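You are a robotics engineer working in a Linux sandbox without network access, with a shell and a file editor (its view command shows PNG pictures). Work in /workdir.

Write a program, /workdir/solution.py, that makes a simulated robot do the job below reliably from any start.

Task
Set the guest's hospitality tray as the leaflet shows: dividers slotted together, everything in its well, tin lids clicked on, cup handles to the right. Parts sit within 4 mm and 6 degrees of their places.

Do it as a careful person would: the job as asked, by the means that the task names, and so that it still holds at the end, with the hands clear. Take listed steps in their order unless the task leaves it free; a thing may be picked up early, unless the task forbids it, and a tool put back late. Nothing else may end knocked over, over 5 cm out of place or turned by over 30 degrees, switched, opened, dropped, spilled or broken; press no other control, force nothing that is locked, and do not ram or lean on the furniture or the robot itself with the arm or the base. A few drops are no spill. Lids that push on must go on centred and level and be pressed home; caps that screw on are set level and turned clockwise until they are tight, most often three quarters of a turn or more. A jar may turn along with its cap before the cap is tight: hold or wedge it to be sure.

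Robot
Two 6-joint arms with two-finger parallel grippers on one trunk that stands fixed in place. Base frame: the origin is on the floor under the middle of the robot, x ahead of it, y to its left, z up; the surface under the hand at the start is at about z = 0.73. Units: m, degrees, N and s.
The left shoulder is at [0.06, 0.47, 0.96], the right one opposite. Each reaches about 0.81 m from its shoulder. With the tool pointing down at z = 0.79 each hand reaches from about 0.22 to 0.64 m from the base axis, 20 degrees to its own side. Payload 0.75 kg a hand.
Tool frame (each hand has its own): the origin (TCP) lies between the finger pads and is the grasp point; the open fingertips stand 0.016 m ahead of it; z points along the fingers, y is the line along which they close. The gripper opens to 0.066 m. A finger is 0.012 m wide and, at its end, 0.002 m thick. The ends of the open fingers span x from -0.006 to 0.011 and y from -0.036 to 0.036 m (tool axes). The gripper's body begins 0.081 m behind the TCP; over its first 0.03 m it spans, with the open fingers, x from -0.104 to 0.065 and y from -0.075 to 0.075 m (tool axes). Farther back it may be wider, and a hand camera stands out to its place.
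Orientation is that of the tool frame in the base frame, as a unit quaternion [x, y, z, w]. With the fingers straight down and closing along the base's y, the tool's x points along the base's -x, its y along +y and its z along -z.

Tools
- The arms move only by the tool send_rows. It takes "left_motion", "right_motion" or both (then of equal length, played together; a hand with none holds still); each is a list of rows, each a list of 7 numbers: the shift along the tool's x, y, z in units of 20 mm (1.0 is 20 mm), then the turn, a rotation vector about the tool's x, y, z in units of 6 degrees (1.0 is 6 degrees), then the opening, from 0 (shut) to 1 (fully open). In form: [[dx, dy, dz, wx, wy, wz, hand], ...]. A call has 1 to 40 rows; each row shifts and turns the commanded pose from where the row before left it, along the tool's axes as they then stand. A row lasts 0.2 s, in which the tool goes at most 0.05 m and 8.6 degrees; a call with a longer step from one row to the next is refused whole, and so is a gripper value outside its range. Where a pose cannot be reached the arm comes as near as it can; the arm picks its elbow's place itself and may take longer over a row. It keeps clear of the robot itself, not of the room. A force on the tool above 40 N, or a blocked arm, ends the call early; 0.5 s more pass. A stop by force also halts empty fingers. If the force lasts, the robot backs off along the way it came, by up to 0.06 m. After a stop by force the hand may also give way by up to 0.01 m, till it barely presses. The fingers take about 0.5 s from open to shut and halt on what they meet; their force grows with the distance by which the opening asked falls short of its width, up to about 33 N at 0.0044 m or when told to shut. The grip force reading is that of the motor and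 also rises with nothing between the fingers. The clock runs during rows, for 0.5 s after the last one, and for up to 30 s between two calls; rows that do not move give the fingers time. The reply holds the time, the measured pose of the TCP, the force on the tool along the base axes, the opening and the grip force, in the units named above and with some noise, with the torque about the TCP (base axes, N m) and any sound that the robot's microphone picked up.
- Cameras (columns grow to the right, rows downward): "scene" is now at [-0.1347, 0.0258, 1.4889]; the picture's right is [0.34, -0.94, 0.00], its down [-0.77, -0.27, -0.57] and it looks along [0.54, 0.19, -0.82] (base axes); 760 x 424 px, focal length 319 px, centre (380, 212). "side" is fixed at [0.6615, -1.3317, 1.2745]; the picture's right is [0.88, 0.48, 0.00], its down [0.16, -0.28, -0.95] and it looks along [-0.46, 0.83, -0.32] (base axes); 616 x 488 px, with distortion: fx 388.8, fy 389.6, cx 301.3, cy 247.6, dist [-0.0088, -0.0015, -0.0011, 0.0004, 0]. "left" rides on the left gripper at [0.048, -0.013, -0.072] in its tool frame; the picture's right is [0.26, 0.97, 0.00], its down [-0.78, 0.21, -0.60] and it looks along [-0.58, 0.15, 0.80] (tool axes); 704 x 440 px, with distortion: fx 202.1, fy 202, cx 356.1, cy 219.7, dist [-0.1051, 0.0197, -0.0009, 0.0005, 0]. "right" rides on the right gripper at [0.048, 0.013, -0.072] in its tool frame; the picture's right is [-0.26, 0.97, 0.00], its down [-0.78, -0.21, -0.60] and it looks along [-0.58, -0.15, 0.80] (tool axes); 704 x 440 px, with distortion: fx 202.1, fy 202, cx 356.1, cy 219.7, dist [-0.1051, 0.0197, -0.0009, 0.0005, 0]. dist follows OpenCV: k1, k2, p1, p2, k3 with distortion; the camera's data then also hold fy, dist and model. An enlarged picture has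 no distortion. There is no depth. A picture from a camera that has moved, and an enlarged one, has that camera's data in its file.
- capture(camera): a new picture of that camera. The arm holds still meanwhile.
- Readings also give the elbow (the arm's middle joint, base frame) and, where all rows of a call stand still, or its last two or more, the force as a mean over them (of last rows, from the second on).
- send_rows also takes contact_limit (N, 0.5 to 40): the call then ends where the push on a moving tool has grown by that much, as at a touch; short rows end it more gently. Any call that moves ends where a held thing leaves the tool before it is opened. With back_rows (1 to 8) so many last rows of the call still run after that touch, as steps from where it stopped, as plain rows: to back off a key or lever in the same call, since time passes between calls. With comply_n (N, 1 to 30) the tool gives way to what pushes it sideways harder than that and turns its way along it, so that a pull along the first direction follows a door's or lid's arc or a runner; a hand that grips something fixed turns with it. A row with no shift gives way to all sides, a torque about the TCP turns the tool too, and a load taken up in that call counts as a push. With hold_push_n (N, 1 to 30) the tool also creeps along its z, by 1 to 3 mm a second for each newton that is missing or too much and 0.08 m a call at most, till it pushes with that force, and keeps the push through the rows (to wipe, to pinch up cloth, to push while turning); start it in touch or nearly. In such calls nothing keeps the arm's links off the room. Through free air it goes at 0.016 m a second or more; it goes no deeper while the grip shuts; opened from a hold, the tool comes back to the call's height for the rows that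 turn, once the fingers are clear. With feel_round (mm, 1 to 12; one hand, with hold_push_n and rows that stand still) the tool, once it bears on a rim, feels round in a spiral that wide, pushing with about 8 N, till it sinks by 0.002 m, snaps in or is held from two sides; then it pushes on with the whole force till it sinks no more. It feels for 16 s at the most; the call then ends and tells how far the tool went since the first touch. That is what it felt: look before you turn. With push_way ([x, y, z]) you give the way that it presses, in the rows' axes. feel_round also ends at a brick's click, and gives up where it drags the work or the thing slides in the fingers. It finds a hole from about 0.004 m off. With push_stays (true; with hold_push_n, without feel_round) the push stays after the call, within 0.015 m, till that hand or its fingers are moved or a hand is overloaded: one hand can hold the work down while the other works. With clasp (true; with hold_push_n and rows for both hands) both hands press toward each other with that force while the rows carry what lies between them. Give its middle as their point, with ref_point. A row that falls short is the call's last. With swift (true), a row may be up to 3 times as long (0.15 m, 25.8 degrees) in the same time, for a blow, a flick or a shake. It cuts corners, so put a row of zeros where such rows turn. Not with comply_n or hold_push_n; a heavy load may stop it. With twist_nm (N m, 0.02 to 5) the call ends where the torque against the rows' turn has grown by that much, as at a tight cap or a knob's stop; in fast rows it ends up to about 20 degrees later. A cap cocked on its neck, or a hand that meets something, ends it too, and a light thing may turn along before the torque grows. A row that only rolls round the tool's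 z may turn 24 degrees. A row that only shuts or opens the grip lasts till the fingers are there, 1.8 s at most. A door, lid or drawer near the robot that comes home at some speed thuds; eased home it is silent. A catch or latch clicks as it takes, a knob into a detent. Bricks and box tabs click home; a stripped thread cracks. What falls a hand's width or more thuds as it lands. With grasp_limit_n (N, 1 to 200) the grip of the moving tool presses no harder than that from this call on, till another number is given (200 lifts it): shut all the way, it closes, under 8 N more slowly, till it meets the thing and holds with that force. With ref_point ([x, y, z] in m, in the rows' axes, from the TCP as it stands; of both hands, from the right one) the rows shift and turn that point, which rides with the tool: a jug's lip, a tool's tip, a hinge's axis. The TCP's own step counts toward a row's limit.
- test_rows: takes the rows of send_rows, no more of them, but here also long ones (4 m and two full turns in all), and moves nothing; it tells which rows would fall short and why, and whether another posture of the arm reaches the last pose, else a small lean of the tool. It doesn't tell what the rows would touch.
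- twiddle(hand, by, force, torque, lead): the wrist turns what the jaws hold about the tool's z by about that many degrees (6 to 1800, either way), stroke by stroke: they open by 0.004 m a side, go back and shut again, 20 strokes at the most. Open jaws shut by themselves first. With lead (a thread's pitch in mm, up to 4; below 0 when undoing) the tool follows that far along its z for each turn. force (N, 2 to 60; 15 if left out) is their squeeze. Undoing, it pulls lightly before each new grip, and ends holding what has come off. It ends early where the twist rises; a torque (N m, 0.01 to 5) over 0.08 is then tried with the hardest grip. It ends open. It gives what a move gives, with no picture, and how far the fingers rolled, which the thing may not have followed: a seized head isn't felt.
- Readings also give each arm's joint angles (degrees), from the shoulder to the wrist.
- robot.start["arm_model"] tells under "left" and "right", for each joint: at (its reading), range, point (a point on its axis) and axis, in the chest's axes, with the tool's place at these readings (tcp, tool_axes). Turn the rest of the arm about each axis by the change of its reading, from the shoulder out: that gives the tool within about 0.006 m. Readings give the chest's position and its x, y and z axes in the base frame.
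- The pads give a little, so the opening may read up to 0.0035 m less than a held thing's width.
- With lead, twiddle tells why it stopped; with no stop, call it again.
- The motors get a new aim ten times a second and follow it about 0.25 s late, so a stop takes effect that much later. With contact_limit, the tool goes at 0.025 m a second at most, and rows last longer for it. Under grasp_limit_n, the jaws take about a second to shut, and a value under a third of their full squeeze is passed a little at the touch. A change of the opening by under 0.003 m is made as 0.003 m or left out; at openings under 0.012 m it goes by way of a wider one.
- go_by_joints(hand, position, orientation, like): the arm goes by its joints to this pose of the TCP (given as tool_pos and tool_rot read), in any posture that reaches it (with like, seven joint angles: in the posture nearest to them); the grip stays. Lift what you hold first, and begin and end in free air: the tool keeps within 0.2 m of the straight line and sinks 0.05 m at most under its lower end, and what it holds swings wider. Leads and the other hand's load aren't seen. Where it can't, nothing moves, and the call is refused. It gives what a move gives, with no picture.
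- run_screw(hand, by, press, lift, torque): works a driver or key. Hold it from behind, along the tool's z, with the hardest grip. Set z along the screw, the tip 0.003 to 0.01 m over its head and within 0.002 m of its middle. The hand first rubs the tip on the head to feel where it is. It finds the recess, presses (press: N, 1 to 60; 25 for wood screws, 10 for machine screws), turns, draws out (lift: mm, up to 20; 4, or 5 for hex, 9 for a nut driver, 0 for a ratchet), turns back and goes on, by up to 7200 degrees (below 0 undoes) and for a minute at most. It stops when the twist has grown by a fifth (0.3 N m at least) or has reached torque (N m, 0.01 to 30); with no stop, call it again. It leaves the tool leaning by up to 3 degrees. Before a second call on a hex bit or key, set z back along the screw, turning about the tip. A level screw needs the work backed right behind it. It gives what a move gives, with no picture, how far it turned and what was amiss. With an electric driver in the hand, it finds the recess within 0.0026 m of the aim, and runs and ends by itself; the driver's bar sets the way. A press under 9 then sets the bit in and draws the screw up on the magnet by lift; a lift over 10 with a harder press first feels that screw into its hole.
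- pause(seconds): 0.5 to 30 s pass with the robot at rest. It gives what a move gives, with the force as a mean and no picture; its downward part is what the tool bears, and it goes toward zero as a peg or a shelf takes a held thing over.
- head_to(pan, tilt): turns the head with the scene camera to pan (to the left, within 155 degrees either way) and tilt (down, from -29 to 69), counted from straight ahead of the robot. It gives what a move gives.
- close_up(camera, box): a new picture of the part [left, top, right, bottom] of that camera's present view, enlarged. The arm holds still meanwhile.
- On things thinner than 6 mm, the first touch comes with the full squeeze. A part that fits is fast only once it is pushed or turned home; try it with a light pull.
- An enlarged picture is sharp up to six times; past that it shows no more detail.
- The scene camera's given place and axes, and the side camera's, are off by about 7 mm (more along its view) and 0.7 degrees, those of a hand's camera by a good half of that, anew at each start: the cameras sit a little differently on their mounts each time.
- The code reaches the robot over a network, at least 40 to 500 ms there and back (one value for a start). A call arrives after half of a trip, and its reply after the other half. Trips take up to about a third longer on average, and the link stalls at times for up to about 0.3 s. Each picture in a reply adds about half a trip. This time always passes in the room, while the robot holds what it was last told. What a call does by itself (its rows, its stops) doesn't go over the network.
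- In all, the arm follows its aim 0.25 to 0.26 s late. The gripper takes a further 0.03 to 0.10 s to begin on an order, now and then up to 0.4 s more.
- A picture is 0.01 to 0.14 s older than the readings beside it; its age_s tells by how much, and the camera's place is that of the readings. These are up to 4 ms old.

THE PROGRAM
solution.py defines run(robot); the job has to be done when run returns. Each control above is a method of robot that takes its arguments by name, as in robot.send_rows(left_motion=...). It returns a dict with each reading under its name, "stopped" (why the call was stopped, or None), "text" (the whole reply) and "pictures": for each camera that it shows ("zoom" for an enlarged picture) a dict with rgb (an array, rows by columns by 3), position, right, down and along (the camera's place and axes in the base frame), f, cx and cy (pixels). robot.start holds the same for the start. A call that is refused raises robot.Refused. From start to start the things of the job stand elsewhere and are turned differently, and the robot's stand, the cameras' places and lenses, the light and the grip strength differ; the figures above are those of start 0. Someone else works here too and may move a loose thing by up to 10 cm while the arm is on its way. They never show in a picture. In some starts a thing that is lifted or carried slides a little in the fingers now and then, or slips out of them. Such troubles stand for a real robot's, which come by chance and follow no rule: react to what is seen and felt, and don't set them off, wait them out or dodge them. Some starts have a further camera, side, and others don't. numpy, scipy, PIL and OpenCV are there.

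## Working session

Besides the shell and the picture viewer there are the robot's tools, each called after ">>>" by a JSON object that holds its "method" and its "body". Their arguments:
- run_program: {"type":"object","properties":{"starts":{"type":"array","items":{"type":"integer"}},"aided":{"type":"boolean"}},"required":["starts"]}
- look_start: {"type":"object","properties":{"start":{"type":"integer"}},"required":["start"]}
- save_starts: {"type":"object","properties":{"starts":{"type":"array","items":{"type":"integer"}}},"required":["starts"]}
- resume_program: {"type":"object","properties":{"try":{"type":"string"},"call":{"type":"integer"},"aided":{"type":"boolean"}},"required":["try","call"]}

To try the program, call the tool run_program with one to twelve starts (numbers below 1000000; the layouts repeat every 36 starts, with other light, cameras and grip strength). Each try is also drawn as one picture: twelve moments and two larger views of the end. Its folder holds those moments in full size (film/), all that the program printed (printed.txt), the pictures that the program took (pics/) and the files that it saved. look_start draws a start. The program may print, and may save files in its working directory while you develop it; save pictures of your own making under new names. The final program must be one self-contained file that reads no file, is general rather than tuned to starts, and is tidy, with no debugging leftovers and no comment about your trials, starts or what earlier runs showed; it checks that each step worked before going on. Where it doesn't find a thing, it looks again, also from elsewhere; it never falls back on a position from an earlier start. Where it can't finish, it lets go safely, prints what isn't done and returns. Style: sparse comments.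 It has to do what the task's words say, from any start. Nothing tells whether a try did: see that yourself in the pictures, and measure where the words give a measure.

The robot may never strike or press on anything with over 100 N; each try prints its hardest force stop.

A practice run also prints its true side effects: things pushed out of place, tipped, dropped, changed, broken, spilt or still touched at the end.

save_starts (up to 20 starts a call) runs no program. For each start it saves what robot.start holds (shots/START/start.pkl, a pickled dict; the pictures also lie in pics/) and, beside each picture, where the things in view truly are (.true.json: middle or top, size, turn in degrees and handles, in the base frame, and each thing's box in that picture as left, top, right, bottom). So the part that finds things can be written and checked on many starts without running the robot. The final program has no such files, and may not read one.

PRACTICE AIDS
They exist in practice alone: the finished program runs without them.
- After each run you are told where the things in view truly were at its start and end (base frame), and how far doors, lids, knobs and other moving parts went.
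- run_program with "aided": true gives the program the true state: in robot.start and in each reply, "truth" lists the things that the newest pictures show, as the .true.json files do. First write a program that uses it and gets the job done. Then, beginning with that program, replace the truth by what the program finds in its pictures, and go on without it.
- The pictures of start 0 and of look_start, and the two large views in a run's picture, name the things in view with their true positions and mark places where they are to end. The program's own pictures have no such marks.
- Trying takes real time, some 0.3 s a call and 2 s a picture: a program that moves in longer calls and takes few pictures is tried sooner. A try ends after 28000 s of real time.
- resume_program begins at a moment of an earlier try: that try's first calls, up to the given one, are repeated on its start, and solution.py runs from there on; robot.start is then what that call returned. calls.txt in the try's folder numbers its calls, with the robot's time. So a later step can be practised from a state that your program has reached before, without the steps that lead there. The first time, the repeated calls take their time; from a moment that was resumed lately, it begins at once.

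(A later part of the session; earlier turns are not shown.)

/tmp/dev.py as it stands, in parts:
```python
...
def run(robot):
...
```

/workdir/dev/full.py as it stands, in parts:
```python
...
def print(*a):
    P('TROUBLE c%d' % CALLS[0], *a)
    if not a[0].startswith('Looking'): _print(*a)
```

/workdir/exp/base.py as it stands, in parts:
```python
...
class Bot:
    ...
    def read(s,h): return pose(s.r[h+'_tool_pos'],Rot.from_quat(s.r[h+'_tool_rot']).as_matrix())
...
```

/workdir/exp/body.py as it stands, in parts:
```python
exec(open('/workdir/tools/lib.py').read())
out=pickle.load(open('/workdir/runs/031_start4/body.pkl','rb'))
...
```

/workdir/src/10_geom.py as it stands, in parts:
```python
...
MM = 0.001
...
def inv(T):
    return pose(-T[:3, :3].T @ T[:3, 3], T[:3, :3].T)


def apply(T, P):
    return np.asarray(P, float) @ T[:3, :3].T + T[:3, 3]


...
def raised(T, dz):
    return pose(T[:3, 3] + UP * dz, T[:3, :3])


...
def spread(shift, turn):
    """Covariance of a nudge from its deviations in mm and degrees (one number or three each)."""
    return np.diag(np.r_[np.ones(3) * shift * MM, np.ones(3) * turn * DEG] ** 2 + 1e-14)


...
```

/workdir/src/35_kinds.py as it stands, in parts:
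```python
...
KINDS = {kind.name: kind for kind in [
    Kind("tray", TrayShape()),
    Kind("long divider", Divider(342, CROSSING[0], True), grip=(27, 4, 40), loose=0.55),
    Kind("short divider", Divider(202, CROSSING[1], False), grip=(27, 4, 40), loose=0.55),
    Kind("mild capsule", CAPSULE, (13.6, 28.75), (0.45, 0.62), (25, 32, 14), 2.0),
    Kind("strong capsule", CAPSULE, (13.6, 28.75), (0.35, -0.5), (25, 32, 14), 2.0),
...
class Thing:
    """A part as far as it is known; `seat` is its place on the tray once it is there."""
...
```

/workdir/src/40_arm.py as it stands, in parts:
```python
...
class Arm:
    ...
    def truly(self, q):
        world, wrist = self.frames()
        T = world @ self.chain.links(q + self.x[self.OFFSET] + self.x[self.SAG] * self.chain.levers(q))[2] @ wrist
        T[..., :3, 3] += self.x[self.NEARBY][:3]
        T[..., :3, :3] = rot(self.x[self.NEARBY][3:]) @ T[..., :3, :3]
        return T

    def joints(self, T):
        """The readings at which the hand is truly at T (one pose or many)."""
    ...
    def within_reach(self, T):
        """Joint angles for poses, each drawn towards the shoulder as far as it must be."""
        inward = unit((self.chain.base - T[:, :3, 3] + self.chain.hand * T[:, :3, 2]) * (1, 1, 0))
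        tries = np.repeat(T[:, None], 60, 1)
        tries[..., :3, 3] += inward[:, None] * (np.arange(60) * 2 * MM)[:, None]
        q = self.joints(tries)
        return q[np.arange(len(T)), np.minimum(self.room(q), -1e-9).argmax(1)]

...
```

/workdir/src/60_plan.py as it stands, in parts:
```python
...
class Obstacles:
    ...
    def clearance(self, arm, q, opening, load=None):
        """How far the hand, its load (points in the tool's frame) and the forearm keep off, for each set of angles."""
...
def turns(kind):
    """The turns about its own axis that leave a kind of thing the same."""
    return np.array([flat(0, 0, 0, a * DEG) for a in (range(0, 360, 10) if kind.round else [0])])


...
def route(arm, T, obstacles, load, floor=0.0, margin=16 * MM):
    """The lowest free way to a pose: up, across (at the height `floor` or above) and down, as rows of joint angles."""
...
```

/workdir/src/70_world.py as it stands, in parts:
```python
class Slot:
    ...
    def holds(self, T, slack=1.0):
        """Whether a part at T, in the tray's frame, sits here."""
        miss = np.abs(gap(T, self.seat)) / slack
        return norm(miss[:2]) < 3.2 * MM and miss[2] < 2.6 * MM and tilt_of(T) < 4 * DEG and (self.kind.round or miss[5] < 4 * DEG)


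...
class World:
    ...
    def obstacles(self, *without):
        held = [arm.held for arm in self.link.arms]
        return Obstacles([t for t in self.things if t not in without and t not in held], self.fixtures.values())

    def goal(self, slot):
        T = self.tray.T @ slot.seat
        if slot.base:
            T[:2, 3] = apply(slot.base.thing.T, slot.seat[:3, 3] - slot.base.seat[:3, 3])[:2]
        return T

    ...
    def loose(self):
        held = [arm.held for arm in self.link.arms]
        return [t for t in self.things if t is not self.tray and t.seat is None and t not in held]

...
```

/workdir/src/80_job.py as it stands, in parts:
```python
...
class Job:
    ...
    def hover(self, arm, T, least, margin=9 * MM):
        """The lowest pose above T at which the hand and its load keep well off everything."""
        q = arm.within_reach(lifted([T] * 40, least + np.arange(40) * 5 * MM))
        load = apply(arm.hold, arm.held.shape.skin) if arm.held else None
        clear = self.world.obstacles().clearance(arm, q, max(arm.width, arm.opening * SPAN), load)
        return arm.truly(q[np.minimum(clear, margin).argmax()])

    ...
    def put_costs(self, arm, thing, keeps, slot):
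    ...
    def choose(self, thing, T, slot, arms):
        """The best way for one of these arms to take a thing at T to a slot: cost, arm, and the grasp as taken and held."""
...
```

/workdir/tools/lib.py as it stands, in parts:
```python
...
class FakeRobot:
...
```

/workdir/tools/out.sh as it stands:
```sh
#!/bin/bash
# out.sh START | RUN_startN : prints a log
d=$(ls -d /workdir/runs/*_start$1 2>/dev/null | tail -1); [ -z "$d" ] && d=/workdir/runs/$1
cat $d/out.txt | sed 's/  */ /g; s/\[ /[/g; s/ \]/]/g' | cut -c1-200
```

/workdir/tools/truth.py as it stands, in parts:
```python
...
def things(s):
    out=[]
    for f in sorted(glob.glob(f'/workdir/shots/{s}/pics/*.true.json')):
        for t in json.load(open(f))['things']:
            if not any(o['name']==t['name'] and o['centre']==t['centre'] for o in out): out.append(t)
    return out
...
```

```bash
cd /workdir && cat >> tools/lib.py <<'E'
def restore(run, n=''):
    s = int(run.split('start')[1]); job = Job(FakeRobot(s)); w = job.world
    d = pickle.load(open(f'/workdir/runs/{run}/world{n}.pkl', 'rb'))
    w.things = [Thing(KINDS[k], T, spread(1, 1)) for k, T in d['things']]; w.tray = w.things[0]; w.fixtures = d['fixtures']; w.head = d['head']
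    for t, seat_ in zip(w.things, d.get('seats', [])):
        t.seat = seat_
        for slot in w.slots:
            if seat_ is not None and slot.kind is t.kind and slot.holds(seat_, 1.5): slot.thing = t
    return job
E
cat > exp/noway.py <<'E'
exec(open('/workdir/tools/lib.py').read())
job=restore('030_start2',2018); w=job.world; arm=job.link.arms[0]; slot=w.slots[19]
b=[t for t in w.loose() if t.kind.name=='bottle'][0]
way=job.choose(b,b.T,slot,job.link.arms); print(way[0],way[1].name)
arm.q=arm.joints(raised(b.T@way[2],0.024)); arm.held=b; arm.hold=inv(way[3]); arm.opening=0
job.link.state=dict(job.link.state,left_gripper_width=0.03)
c=job.put_costs(arm,b,inv(arm.hold)[None],slot)[0]; print(c.round(1))
T=w.goal(slot)@turns(b.kind)[c.argmin()]@inv(arm.hold); H=job.hover(arm,T,slot.depth+0.014); print(T[:3,3],H[:3,3],np.degrees(arm.joints(H)))
load=apply(arm.hold,b.shape.skin)
try: route(arm,H,w.obstacles(),load)
except Trouble as e: print(e)
for h in range(0,260,20):
    q=arm.within_reach(raised(H,h*MM)[None]); print(h,(arm.truly(q)[0,:3,3]-raised(H,h*MM)[:3,3])/MM,w.obstacles().clearance(arm,q,0.03,load)/MM)
print([(t.kind.name,t.T[:2,3]) for t in w.things if t.kind.name in('bottle','cup')])
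E
python exp/noway.py
```

```text
1.1253896778980594 left
[inf inf inf inf inf inf inf inf inf inf inf inf inf inf inf inf inf inf inf inf 0.6 0.3 0.5 inf inf inf inf inf inf inf inf inf inf inf inf inf]
[ 0.3366 -0.1324  0.8949] [ 0.3366 -0.1324  0.9253] [-65.2524  68.0179  15.5893  -0.3003  72.3946   0.7336]
the left arm has no free way
0 [ 0. -0.  0.] [9.6731]
20 [-2.5117  5.449   0.    ] [4.0409]
40 [-5.0235 10.8979  0.    ] [-1.4261]
60 [-7.5352 16.3469 -0.    ] [-6.5972]
80 [-10.8842  23.6122   0.    ] [-10.8303]
100 [-14.2331  30.8775   0.    ] [-8.04]
120 [-18.4193  39.9591   0.    ] [-6.899]
140 [-22.6056  49.0407   0.    ] [13.1009]
160 [-27.629   59.9386   0.    ] [33.1009]
180 [-32.6525  70.8365   0.    ] [43.]
200 [-38.5132  83.5508   0.    ] [43.]
220 [-45.2111  98.0814  -0.    ] [43.]
240 [-49.3973 107.163    0.    ] [43.]
[('cup', array([0.4292, 0.0367])), ('cup', array([ 0.4388, -0.1035])), ('bottle', array([ 0.3324, -0.0694])), ('bottle', array([0.681 , 0.3661]))]
```

```bash
cd /workdir && for s in 2 3; do tools/out.sh 030_start$s | awk '/^ fit/{f=$1} /check c/{ if (f!="" && prev ~ /^ fit/ && $0 !~ /bottle/) print f, $0} {prev=$0}' | grep "m0\.[0-4]" | cut -c1-90; done; tools/out.sh 030_start3 | awk '/PLACED c647/{p=1} p; /PICK c7/{exit}' | grep "fit.*m0\.[0-5]\|PICK\|PUT\|SURVEY"
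```

```text
fit32  check c53 strong capsule f766 m0.12 n96 [1.8 -0.5 0.56 -0. 0.02 -0.01]
fit53  check c82 mild capsule f202 m0.40 n65 [-0.29 -0.3 0.29 0.01 -0. 0.]
fit55  check c84 strong capsule f721 m0.17 n124 [1.7 0.47 0.08 -0. 0.02 -0.01]
fit76  check c114 mild capsule f202 m0.31 n65 [-0.3 -0.33 0.31 0.01 -0. 0.]
fit78  check c116 strong capsule f719 m0.18 n121 [0.74 0.83 -0.69 -0.01 0. -0.]
fit171  check c544 mild capsule f202 m0.41 n27 [0.04 -0.18 0.14 0. 0. 0.]
fit173  check c546 red tin f651 m0.44 n282 [-0.29 -1.51 -1.43 0.01 -0.02 0.]
fit191  check c653 green tin f202 m0.37 n49 [0.56 -0.42 0.49 0.01 -0.01 0.]
fit200  check c723 milk f202 m0.40 n43 [-1.24 0.27 0.42 -0. -0.02 -0.]
fit231  check c901 green tin f202 m0.10 n21 [-0.05 0.06 -0.12 0. -0. 0.]
fit232  check c902 green tin f646 m0.18 n141 [0.55 -0.33 0.64 0. 0. 0.]
fit255  check c1014 milk f202 m0.41 n128 [0.33 -0.66 0.13 0. 0.01 0.]
fit271  check c1089 saucer f202 m0.10 n21 [0.06 -0.07 -0.12 -0.01 -0. 0.]
fit280  check c1130 saucer f202 m0.38 n26 [0.1 -0.05 -0.08 0.01 -0.01 0.]
fit361  check c1503 sugar lid f1280 m0.16 n122 [-3.19 1.38 -0.41 -0. -0. 0.]
fit387  check c1609 cup f202 m0.30 n20 [-0.73 -0.24 0.06 0. -0.01 -0.01]
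fit76  check c105 strong capsule f202 m0.33 n24 [-0.26 0.02 0.17 0.01 0. 0.]
fit115  check c261 cup f202 m0.27 n45 [0.14 0.56 0.94 -0.03 -0.01 0.]
fit170  check c503 cup f202 m0.10 n30 [0.01 -0.03 -0.06 0. 0. 0.]
fit171  check c504 cup f667 m0.13 n120 [0.99 -0.42 -0.14 0.01 0.02 -0.05]
fit174  check c523 cup f202 m0.06 n32 [0.06 -0.01 0.01 -0. -0. -0.]
fit175  check c524 cup f667 m0.17 n120 [0.13 -0.17 -0.36 -0.01 -0.01 -0.01]
fit178  check c543 cup f202 m0.18 n22 [-0.01 0.03 0.07 0. -0. 0.]
fit179  check c544 cup f667 m0.14 n120 [0.82 -0.21 0.07 -0. 0.02 0.01]
PICK c647 milk left [311.93 30.61 728.8] grasp [0.29 -1.63 31.22] lean 6 q [-61. 53. 75. -1. 45. -3.]
PUT c665 milk [-46. -7.75 7.55]
PICK c696 milk right [348.75 -351.9 729.98] grasp [0.32 1.81 31.18] lean 30 q [35. 42. 106. -21. 56. 152.]
 fit215 c701 milk m0.14 n94 d [-1.11 1.59 -0.4 0.01 -0.01 0.] sd [0.25 0.58 0.5]
 fit216 c701 milk m0.29 n177 d [9.34 -17.73 0.31 0.06 -0. -0.03] sd [0.24 0.66 0.5]
SURVEY c715 missing [] open [7, 8, 9]
PICK c715 milk right [356.12 -403.61 729.96] grasp [0.63 1.72 31.18] lean 30 q [25. 41. 108. -21. 55. 153.]
```

```bash
cd /workdir && ls && wc -l src/* dev/* && cat tools/build.sh tools/full.sh && cat dev/full.py
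```

```text
__pycache__
dev
exp
pics
runs
shots
solution.py
src
start0
tools
view
    98 src/10_geom.py
   228 src/20_view.py
   250 src/30_shapes.py
    62 src/35_kinds.py
   387 src/40_arm.py
   228 src/50_find.py
   182 src/60_plan.py
   176 src/70_world.py
   471 src/80_job.py
    21 dev/body.py
    12 dev/collect.py
    98 dev/common.py
    19 dev/full.py
    21 dev/lash.py
    32 dev/lid.py
    16 dev/rep.py
    33 dev/saucer.py
    20 dev/some.py
    10 dev/survey.py
    25 dev/views.py
  2389 total
#!/bin/bash
# build.sh [dev file]: joins src/*.py (and a dev file) into solution.py
cd /workdir; cat src/*.py $1 > solution.py; python -m py_compile solution.py && wc -l solution.py
#!/bin/bash
cd /workdir; (cat dev/common.py dev/full.py; echo "$1") > /tmp/dev.py; tools/build.sh /tmp/dev.py
_run = run
traced(Job, 'recover', lambda job, r, *a: (QUIET.__setitem__(0, 0), P('SURVEY c%d missing' % CALLS[0], [k.name for k in job.world.missing()], 'open', [i for i, s in enumerate(job.world.slots) if not s.thing][:3])))
traced(Job, 'put_back', lambda job, r, *a: P('PUTBACK c%d' % CALLS[0]))
_check = World.check
def check(w, view, thing, shift, turn=1, wide=False):
    f = _check(w, view, thing, shift, turn, wide)
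    if wide or shift != 2 or f.shown >= 18 and f.match < 0.42: P('    check c%d' % CALLS[0], thing.kind.name, 'f%d' % view.f[0], 'm%.2f n%d' % (f.match, f.shown), mmdeg(gap(f.T, thing.T)))
    return f
World.check = check
def run(robot):
    t0 = time.time()
    try: _run(robot)
    except Exception: P(traceback.format_exc())
    P('END c%d real %.0f cpu %.0f' % (CALLS[0], time.time() - t0, time.process_time()))
    pickle.dump(STEPS, open('steps.pkl', 'wb'))
_print = print
def print(*a):
    P('TROUBLE c%d' % CALLS[0], *a)
    if not a[0].startswith('Looking'): _print(*a)
```

```bash
cd /workdir && cat src/10_geom* src/20_view*
```

```text
import contextlib
import copy

import cv2
import numpy as np
from scipy.linalg import block_diag
from scipy.spatial.transform import Rotation

MM = 0.001
DEG = np.pi / 180
UP = np.array([0.0, 0.0, 1.0])
TABLE = 0.73
MIDDLE = np.array([0.45, 0.0, TABLE])
SPAN = 0.066


def pose(p=(0, 0, 0), R=None):
    T = np.eye(4)
    T[:3, 3] = p
    if R is not None:
        T[:3, :3] = R
    return T


def rot(v):
    return cv2.Rodrigues(np.asarray(v, float))[0]


def rotvec(R):
    return Rotation.from_matrix(R).as_rotvec()


def flat(x, y, z, yaw=0.0):
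    return pose((x, y, z), rot((0, 0, yaw)))


def inv(T):
    return pose(-T[:3, :3].T @ T[:3, 3], T[:3, :3].T)


def apply(T, P):
    return np.asarray(P, float) @ T[:3, :3].T + T[:3, 3]


def nudge(T, d):
    """T shifted by d[:3] and turned about its own origin by d[3:], both in the outer frame's axes."""
    return pose(T[:3, 3] + d[:3], rot(d[3:]) @ T[:3, :3])


def gap(A, B):
    """The nudge that takes B to A."""
    return np.r_[A[:3, 3] - B[:3, 3], rotvec(A[:3, :3] @ B[:3, :3].T)]


def raised(T, dz):
    return pose(T[:3, 3] + UP * dz, T[:3, :3])


def yaw_of(T):
    return np.arctan2(T[1, 0], T[0, 0])


def tilt_of(T):
    return np.arccos(np.clip(abs(T[2, 2]), 0, 1))


def wrap(a, period=2 * np.pi):
    return (a + period / 2) % period - period / 2


def unit(v):
    v = np.asarray(v, float)
    return v / np.maximum(np.linalg.norm(v, axis=-1, keepdims=True), 1e-12)


def norm(v):
    return float(np.linalg.norm(v))


def skew(v):
    return np.array([[0, -v[2], v[1]], [v[2], 0, -v[0]], [-v[1], v[0], 0.0]])


def square(M):
    u, _, v = np.linalg.svd(M)
    return u @ v


def spread(shift, turn):
    """Covariance of a nudge from its deviations in mm and degrees (one number or three each)."""
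    return np.diag(np.r_[np.ones(3) * shift * MM, np.ones(3) * turn * DEG] ** 2 + 1e-14)


def carry(lever):
    """Takes a nudge about one point to the same motion about a point that lies `lever` from it."""
    A = np.eye(6)
    A[:3, 3:] = -skew(lever)
    return A


class View:
    """A picture with its camera model and its edge images."""

    def __init__(self, pic):
        self.rgb = np.ascontiguousarray(pic["rgb"])
        self.h, self.w = self.rgb.shape[:2]
        self.f = np.array([pic["f"], pic.get("fy", pic["f"])], float)
        self.c = np.array([pic["cx"], pic["cy"]], float) - 0.5
        self.dist = np.array(pic["dist"], float) if pic.get("dist") is not None else None
        self.told = pose(pic["position"], square(np.array([pic["right"], pic["down"], pic["along"]], float).T))
        self.T = self.told
        self.blind = np.zeros((self.h, self.w), np.uint8)
        self.grad = None
        self.maps = {}

    def pixels(self, P):
        """Points in the camera's frame to pixels."""
        z = np.maximum(P[..., 2:], 1e-3)
        xy = P[..., :2] / z
        if self.dist is not None:
            k1, k2, p1, p2, k3 = self.dist
            xy = xy * np.minimum(1, 3.2 / np.maximum(np.linalg.norm(xy, axis=-1, keepdims=True), 1e-9))
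            x, y = xy[..., 0], xy[..., 1]
            r = x * x + y * y
            g = 1 + r * (k1 + r * (k2 + r * k3))
            xy = np.stack([x * g + 2 * p1 * x * y + p2 * (r + 2 * x * x), y * g + p1 * (r + 2 * y * y) + 2 * p2 * x * y], -1)
        return xy * self.f + self.c

    def project(self, P):
        return self.pixels(apply(inv(self.T), P))

    def rays(self, uv):
        """Pixels to directions in the camera's frame."""
        want = (np.asarray(uv, float) - self.c) / self.f
        d = np.concatenate([want, np.ones(want.shape[:-1] + (1,))], -1)
        if self.dist is not None:
            for _ in range(25):
                d[..., :2] += 0.9 * (want - (self.pixels(d) - self.c) / self.f)
        return d

    def on_plane(self, uv, z):
        d = self.rays(uv) @ self.T[:3, :3].T
        return self.T[:3, 3] + d * ((z - self.T[2, 3]) / np.minimum(d[..., 2:], -1e-6))

    def inside(self, uv, margin=2):
        return (uv[..., 0] >= margin) & (uv[..., 0] < self.w - 1 - margin) & (uv[..., 1] >= margin) & (uv[..., 1] < self.h - 1 - margin)

    def clear(self, uv, mask=None, margin=3):
        """Which pixels are in the picture and not hidden."""
        ok = self.inside(uv, margin)
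        u, v = np.where(ok[..., None], np.rint(uv), 0).astype(int).reshape(-1, 2).T
        return ok & ((self.blind if mask is None else mask)[v, u] == 0).reshape(ok.shape)

    def box(self, uv, margin, most=4.0):
        """The part of the picture to enlarge in order to see these pixels."""
        lo, hi = (np.clip(v, 0, (self.w, self.h)) for v in (uv.min(0) - margin, uv.max(0) + margin))
        size = np.array([self.w, self.h])
        half = size / 2 * np.clip(((hi - lo) / size).max(), 1 / most, 1)
        middle = np.clip((lo + hi) / 2, half, size - half)
        return [int(v) for v in (*(middle - half), *(middle + half))]

    def part(self, P, margin):
        """The part of the picture around points given in the camera's frame."""
        uv = self.pixels(P)
        lo = np.clip(uv.min(0) - margin, 0, (self.w - 24, self.h - 24)).astype(int)
        hi = np.clip(uv.max(0) + margin, lo + 24, (self.w, self.h)).astype(int)
        part = copy.copy(self)
        part.rgb, part.blind = (np.ascontiguousarray(a[lo[1]:hi[1], lo[0]:hi[0]]) for a in (self.rgb, self.blind))
        part.c, (part.w, part.h), part.grad, part.maps = self.c - lo, hi - lo, None, {}
        return part

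    def cover(self, mask, P, grow=0):
        """Paints the hull of points (camera frame) into a mask."""
        P = P[P[:, 2] > 0.004]
        if len(P) < 3:
            return
        hull = cv2.convexHull(np.clip(self.pixels(P), -4000, 4000).astype(np.int32))
        cv2.fillConvexPoly(mask, hull, 1)
        if grow > 0:
            cv2.polylines(mask, [hull], True, 1, 2 * int(grow) + 1)

    def gradients(self):
        if self.grad is None:
            x = np.sqrt(self.rgb.astype(np.float32) + 6) * 16
            mix = np.array([[0.33, 0.4, 0.27], [0.9, -0.9, 0], [0.4, 0.4, -0.8]], np.float32)
            x = cv2.GaussianBlur(cv2.transform(x, mix), (0, 0), 0.8)
            self.grad = [cv2.Scharr(x, cv2.CV_32F, 1, 0, scale=1 / 32), cv2.Scharr(x, cv2.CV_32F, 0, 1, scale=1 / 32)]
            self.noise = max(0.35, float(np.median(np.linalg.norm(self.grad[0][::3, ::3], axis=-1))))
        return self.grad

    def edge_maps(self, blur):
        """How much of an edge there is near each pixel, for eight directions."""
        if 0 not in self.maps:
            gx, gy = self.gradients()
            xx, xy, yy = (cv2.GaussianBlur((a * b).sum(-1), (0, 0), 0.8) for a, b in ((gx, gx), (gx, gy), (gy, gy)))
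            maps = []
            for a in np.arange(8) * np.pi / 8:
                c, s = np.float32(np.cos(a)), np.float32(np.sin(a))
                along = np.sqrt(np.maximum(c * c * xx + 2 * c * s * xy + s * s * yy, 0))
                across = np.sqrt(np.maximum(s * s * xx - 2 * c * s * xy + c * c * yy, 0))
                e = np.maximum(along - 1.7 * across - 0.5 * self.noise, 0)
                maps.append(e / (e + 2.0 * self.noise + 1.0))
            self.maps[0] = maps
        if blur not in self.maps:
            k = np.ones((2 * int(blur * 0.6) + 1,) * 2, np.uint8)
            self.maps[blur] = np.array([cv2.GaussianBlur(cv2.dilate(m, k), (0, 0), blur * 0.7) for m in self.maps[0]])
        return self.maps[blur]

    def edges(self, uv, n, reach):
        """Offset along n from each pixel to the edge that best matches it, and that edge's weight."""
        gx, gy = self.gradients()
        s = np.arange(-reach - 0.5, reach + 0.6, 0.5)
        t = np.stack([-n[:, 1], n[:, 0]], -1)
        nx, ny = n[:, 0, None, None], n[:, 1, None, None]
        ax = ay = 0
        for k in (-1.3, 0, 1.3):
            at = (uv[:, None] + k * t[:, None] + s[None, :, None] * n[:, None]).astype(np.float32)
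            ax = ax + cv2.remap(gx, at, None, cv2.INTER_CUBIC, borderMode=cv2.BORDER_REPLICATE) / 3
            ay = ay + cv2.remap(gy, at, None, cv2.INTER_CUBIC, borderMode=cv2.BORDER_REPLICATE) / 3
        e = np.linalg.norm(ax * nx + ay * ny, axis=-1)
        across = np.linalg.norm(ay * nx - ax * ny, axis=-1)[:, 1:-1]
        lo, mid, hi = e[:, :-2], e[:, 1:-1], e[:, 2:]
        peak = (mid >= lo) & (mid > hi) & (mid > 1.5 * self.noise) & (across < 0.55 * mid + 0.3 * self.noise)
        strength = mid / (mid + 3 * self.noise + 2)
        score = peak * strength ** 2 * np.exp(-(s[1:-1] / (0.8 * reach)) ** 2)
        i, j = np.arange(len(uv)), score.argmax(1)
        curve = np.minimum(lo[i, j] - 2 * mid[i, j] + hi[i, j], -1e-6)
        offset = s[j + 1] + np.clip(0.25 * (lo[i, j] - hi[i, j]) / curve, -0.3, 0.3)
        return offset, (score[i, j] > 0) * strength[i, j]


class Fit:
    """Where a shape is, in a frame of the caller's choice, with its covariance and how well it matched."""

    def __init__(self, T, cov, hits):
        self.T, self.cov, self.shown, self.count = T, cov, len(hits), int(np.sum(hits))
        self.match = self.count / max(self.shown, 1)

    def good(self, match=0.55, count=25):
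        return self.match >= match and self.count >= count


def sample(shape, T, view, C, mask, step):
    """The visible edge points of a shape at T for a camera at C: pixels, normals, and their change with a nudge."""
    to_cam = inv(C) @ T
    P, t = shape.outline(inv(to_cam)[:3, 3], step)
    Pc = apply(to_cam, P)
    uv = view.pixels(Pc)
    ok = view.clear(uv, mask) & (Pc[:, 2] > 0.01)
    P, t, Pc, uv = P[ok], t[ok] @ to_cam[:3, :3].T, Pc[ok], uv[ok]
    D = np.stack([view.pixels(Pc + 1e-5 * C[k, :3]) - uv for k in range(3)], -1) / 1e-5
    d = unit(view.pixels(Pc + 1e-5 * t) - uv)
    J = np.concatenate([D, np.cross((P @ T[:3, :3].T)[:, None], D)], -1)
    return uv, np.stack([-d[:, 1], d[:, 0]], -1), J


def step_for(shape, T, view, C, pixels):
    return max(0.4 * MM, pixels * max(norm(T[:3, 3] - C[:3, 3]), 0.07) / view.f[0], shape.size / 150)


def search(shape, T, cov, view, C, mask, keep=3):
    """Coarse search for the poses within cov that lie on most edges."""
    rng = np.random.default_rng(1)
    uv, n, J = sample(shape, T, view, C, mask, step_for(shape, T, view, C, 4))
    if len(uv) < 10:
        return [T]
    pick = rng.permutation(len(uv))[:220]
    uv, n, J = uv[pick], n[pick], J[pick]
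    way = np.rint(np.arctan2(n[:, 1], n[:, 0]) / (np.pi / 8)).astype(int) % 8
    L = np.linalg.cholesky(cov)
    B = (J @ L).reshape(-1, 6)
    size, axes = np.linalg.eigh(B.T @ B / len(uv))
    size = np.sqrt(np.maximum(size, 1e-9))
    L, B = L @ axes, (B @ axes).astype(np.float32)

    def score(x, blur):
        p = uv.astype(np.float32) + (x.astype(np.float32) @ B.T).reshape(len(x), -1, 2) + 0.5
        u, v = np.clip(p[..., 0], 0, view.w - 1).astype(np.int32), np.clip(p[..., 1], 0, view.h - 1).astype(np.int32)
        return view.edge_maps(blur)[way, v, u].mean(1) - 0.006 * (x * x).sum(1)

    x = rng.normal(size=(3000, 6)) * np.where(size > 0.4 * size.max(), 1.4, 0.7)
    seeds = None
    for blur in [b for b in (8, 4, 2) if b < size.max() * 0.7] + [1]:
        for _ in range(2):
            order = np.argsort(-score(x, blur))
            seeds = x[order[:1]]
            for i in order[1:400]:
                if len(seeds) < 12 and np.linalg.norm((seeds - x[i]) * size, axis=1).min() > 1.5 * blur:
                    seeds = np.vstack([seeds, x[i]])
            x = np.repeat(seeds, 1500 // len(seeds), 0)
            x = np.vstack([seeds, x + rng.normal(size=x.shape) * np.minimum(0.6 * blur / size, 0.6) * rng.random((len(x), 1))])
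    far = [s for i, s in enumerate(seeds) if all(norm((s - o) * size) > 3 for o in seeds[:i])]
    return [nudge(T, L @ s) for s in far[:keep]]


def refine(shape, T, prior, cov, sights, reaches=(5, 3, 2, 2)):
    """Pulls a shape's edges onto those of one or more pictures; sights are (view, camera pose, mask)."""
    P = np.linalg.inv(cov)
    for reach in reaches:
        A, r, w = [], [], []
        for view, C, mask in sights:
            uv, n, J = sample(shape, T, view, C, mask, step_for(shape, T, view, C, 3))
            if len(uv):
                offset, weight = view.edges(uv, n, reach)
                A.append(np.einsum("ni,nij->nj", n, J))
                r.append(offset)
                w.append(weight)
        if not A:
            return Fit(prior, cov, [])
        A, r, w = np.vstack(A), np.concatenate(r), np.concatenate(w)
        # Neighbouring edge points share their errors, so many of them count for less than their number.
        worth = 1 / (0.25 * (2 + len(r) / 40))
        d, off = np.zeros(6), gap(T, prior)
        for scale in (0.6, 0.4, 0.3, 0.25, 0.25):
            k = w / (1 + ((r - A @ d) / (scale * reach)) ** 2) ** 2 * worth
            info = A.T @ (A * k[:, None])
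            d = np.linalg.solve(info + P, A.T @ (k * r) - P @ off)
        T = nudge(T, d)
    return Fit(T, np.linalg.inv(info + P), (w > 0) & (np.abs(r - A @ d) < 1.0))


def locate(shape, prior, cov, sights, keep=3):
    """Search in the first picture, then refine in all."""
    P = np.linalg.inv(cov)
    fits = [refine(shape, T, prior, cov, sights) for T in search(shape, prior, cov, *sights[0], keep=keep)]
    return max(fits, key=lambda f: f.match - 0.003 * gap(f.T, prior) @ P @ gap(f.T, prior))
```

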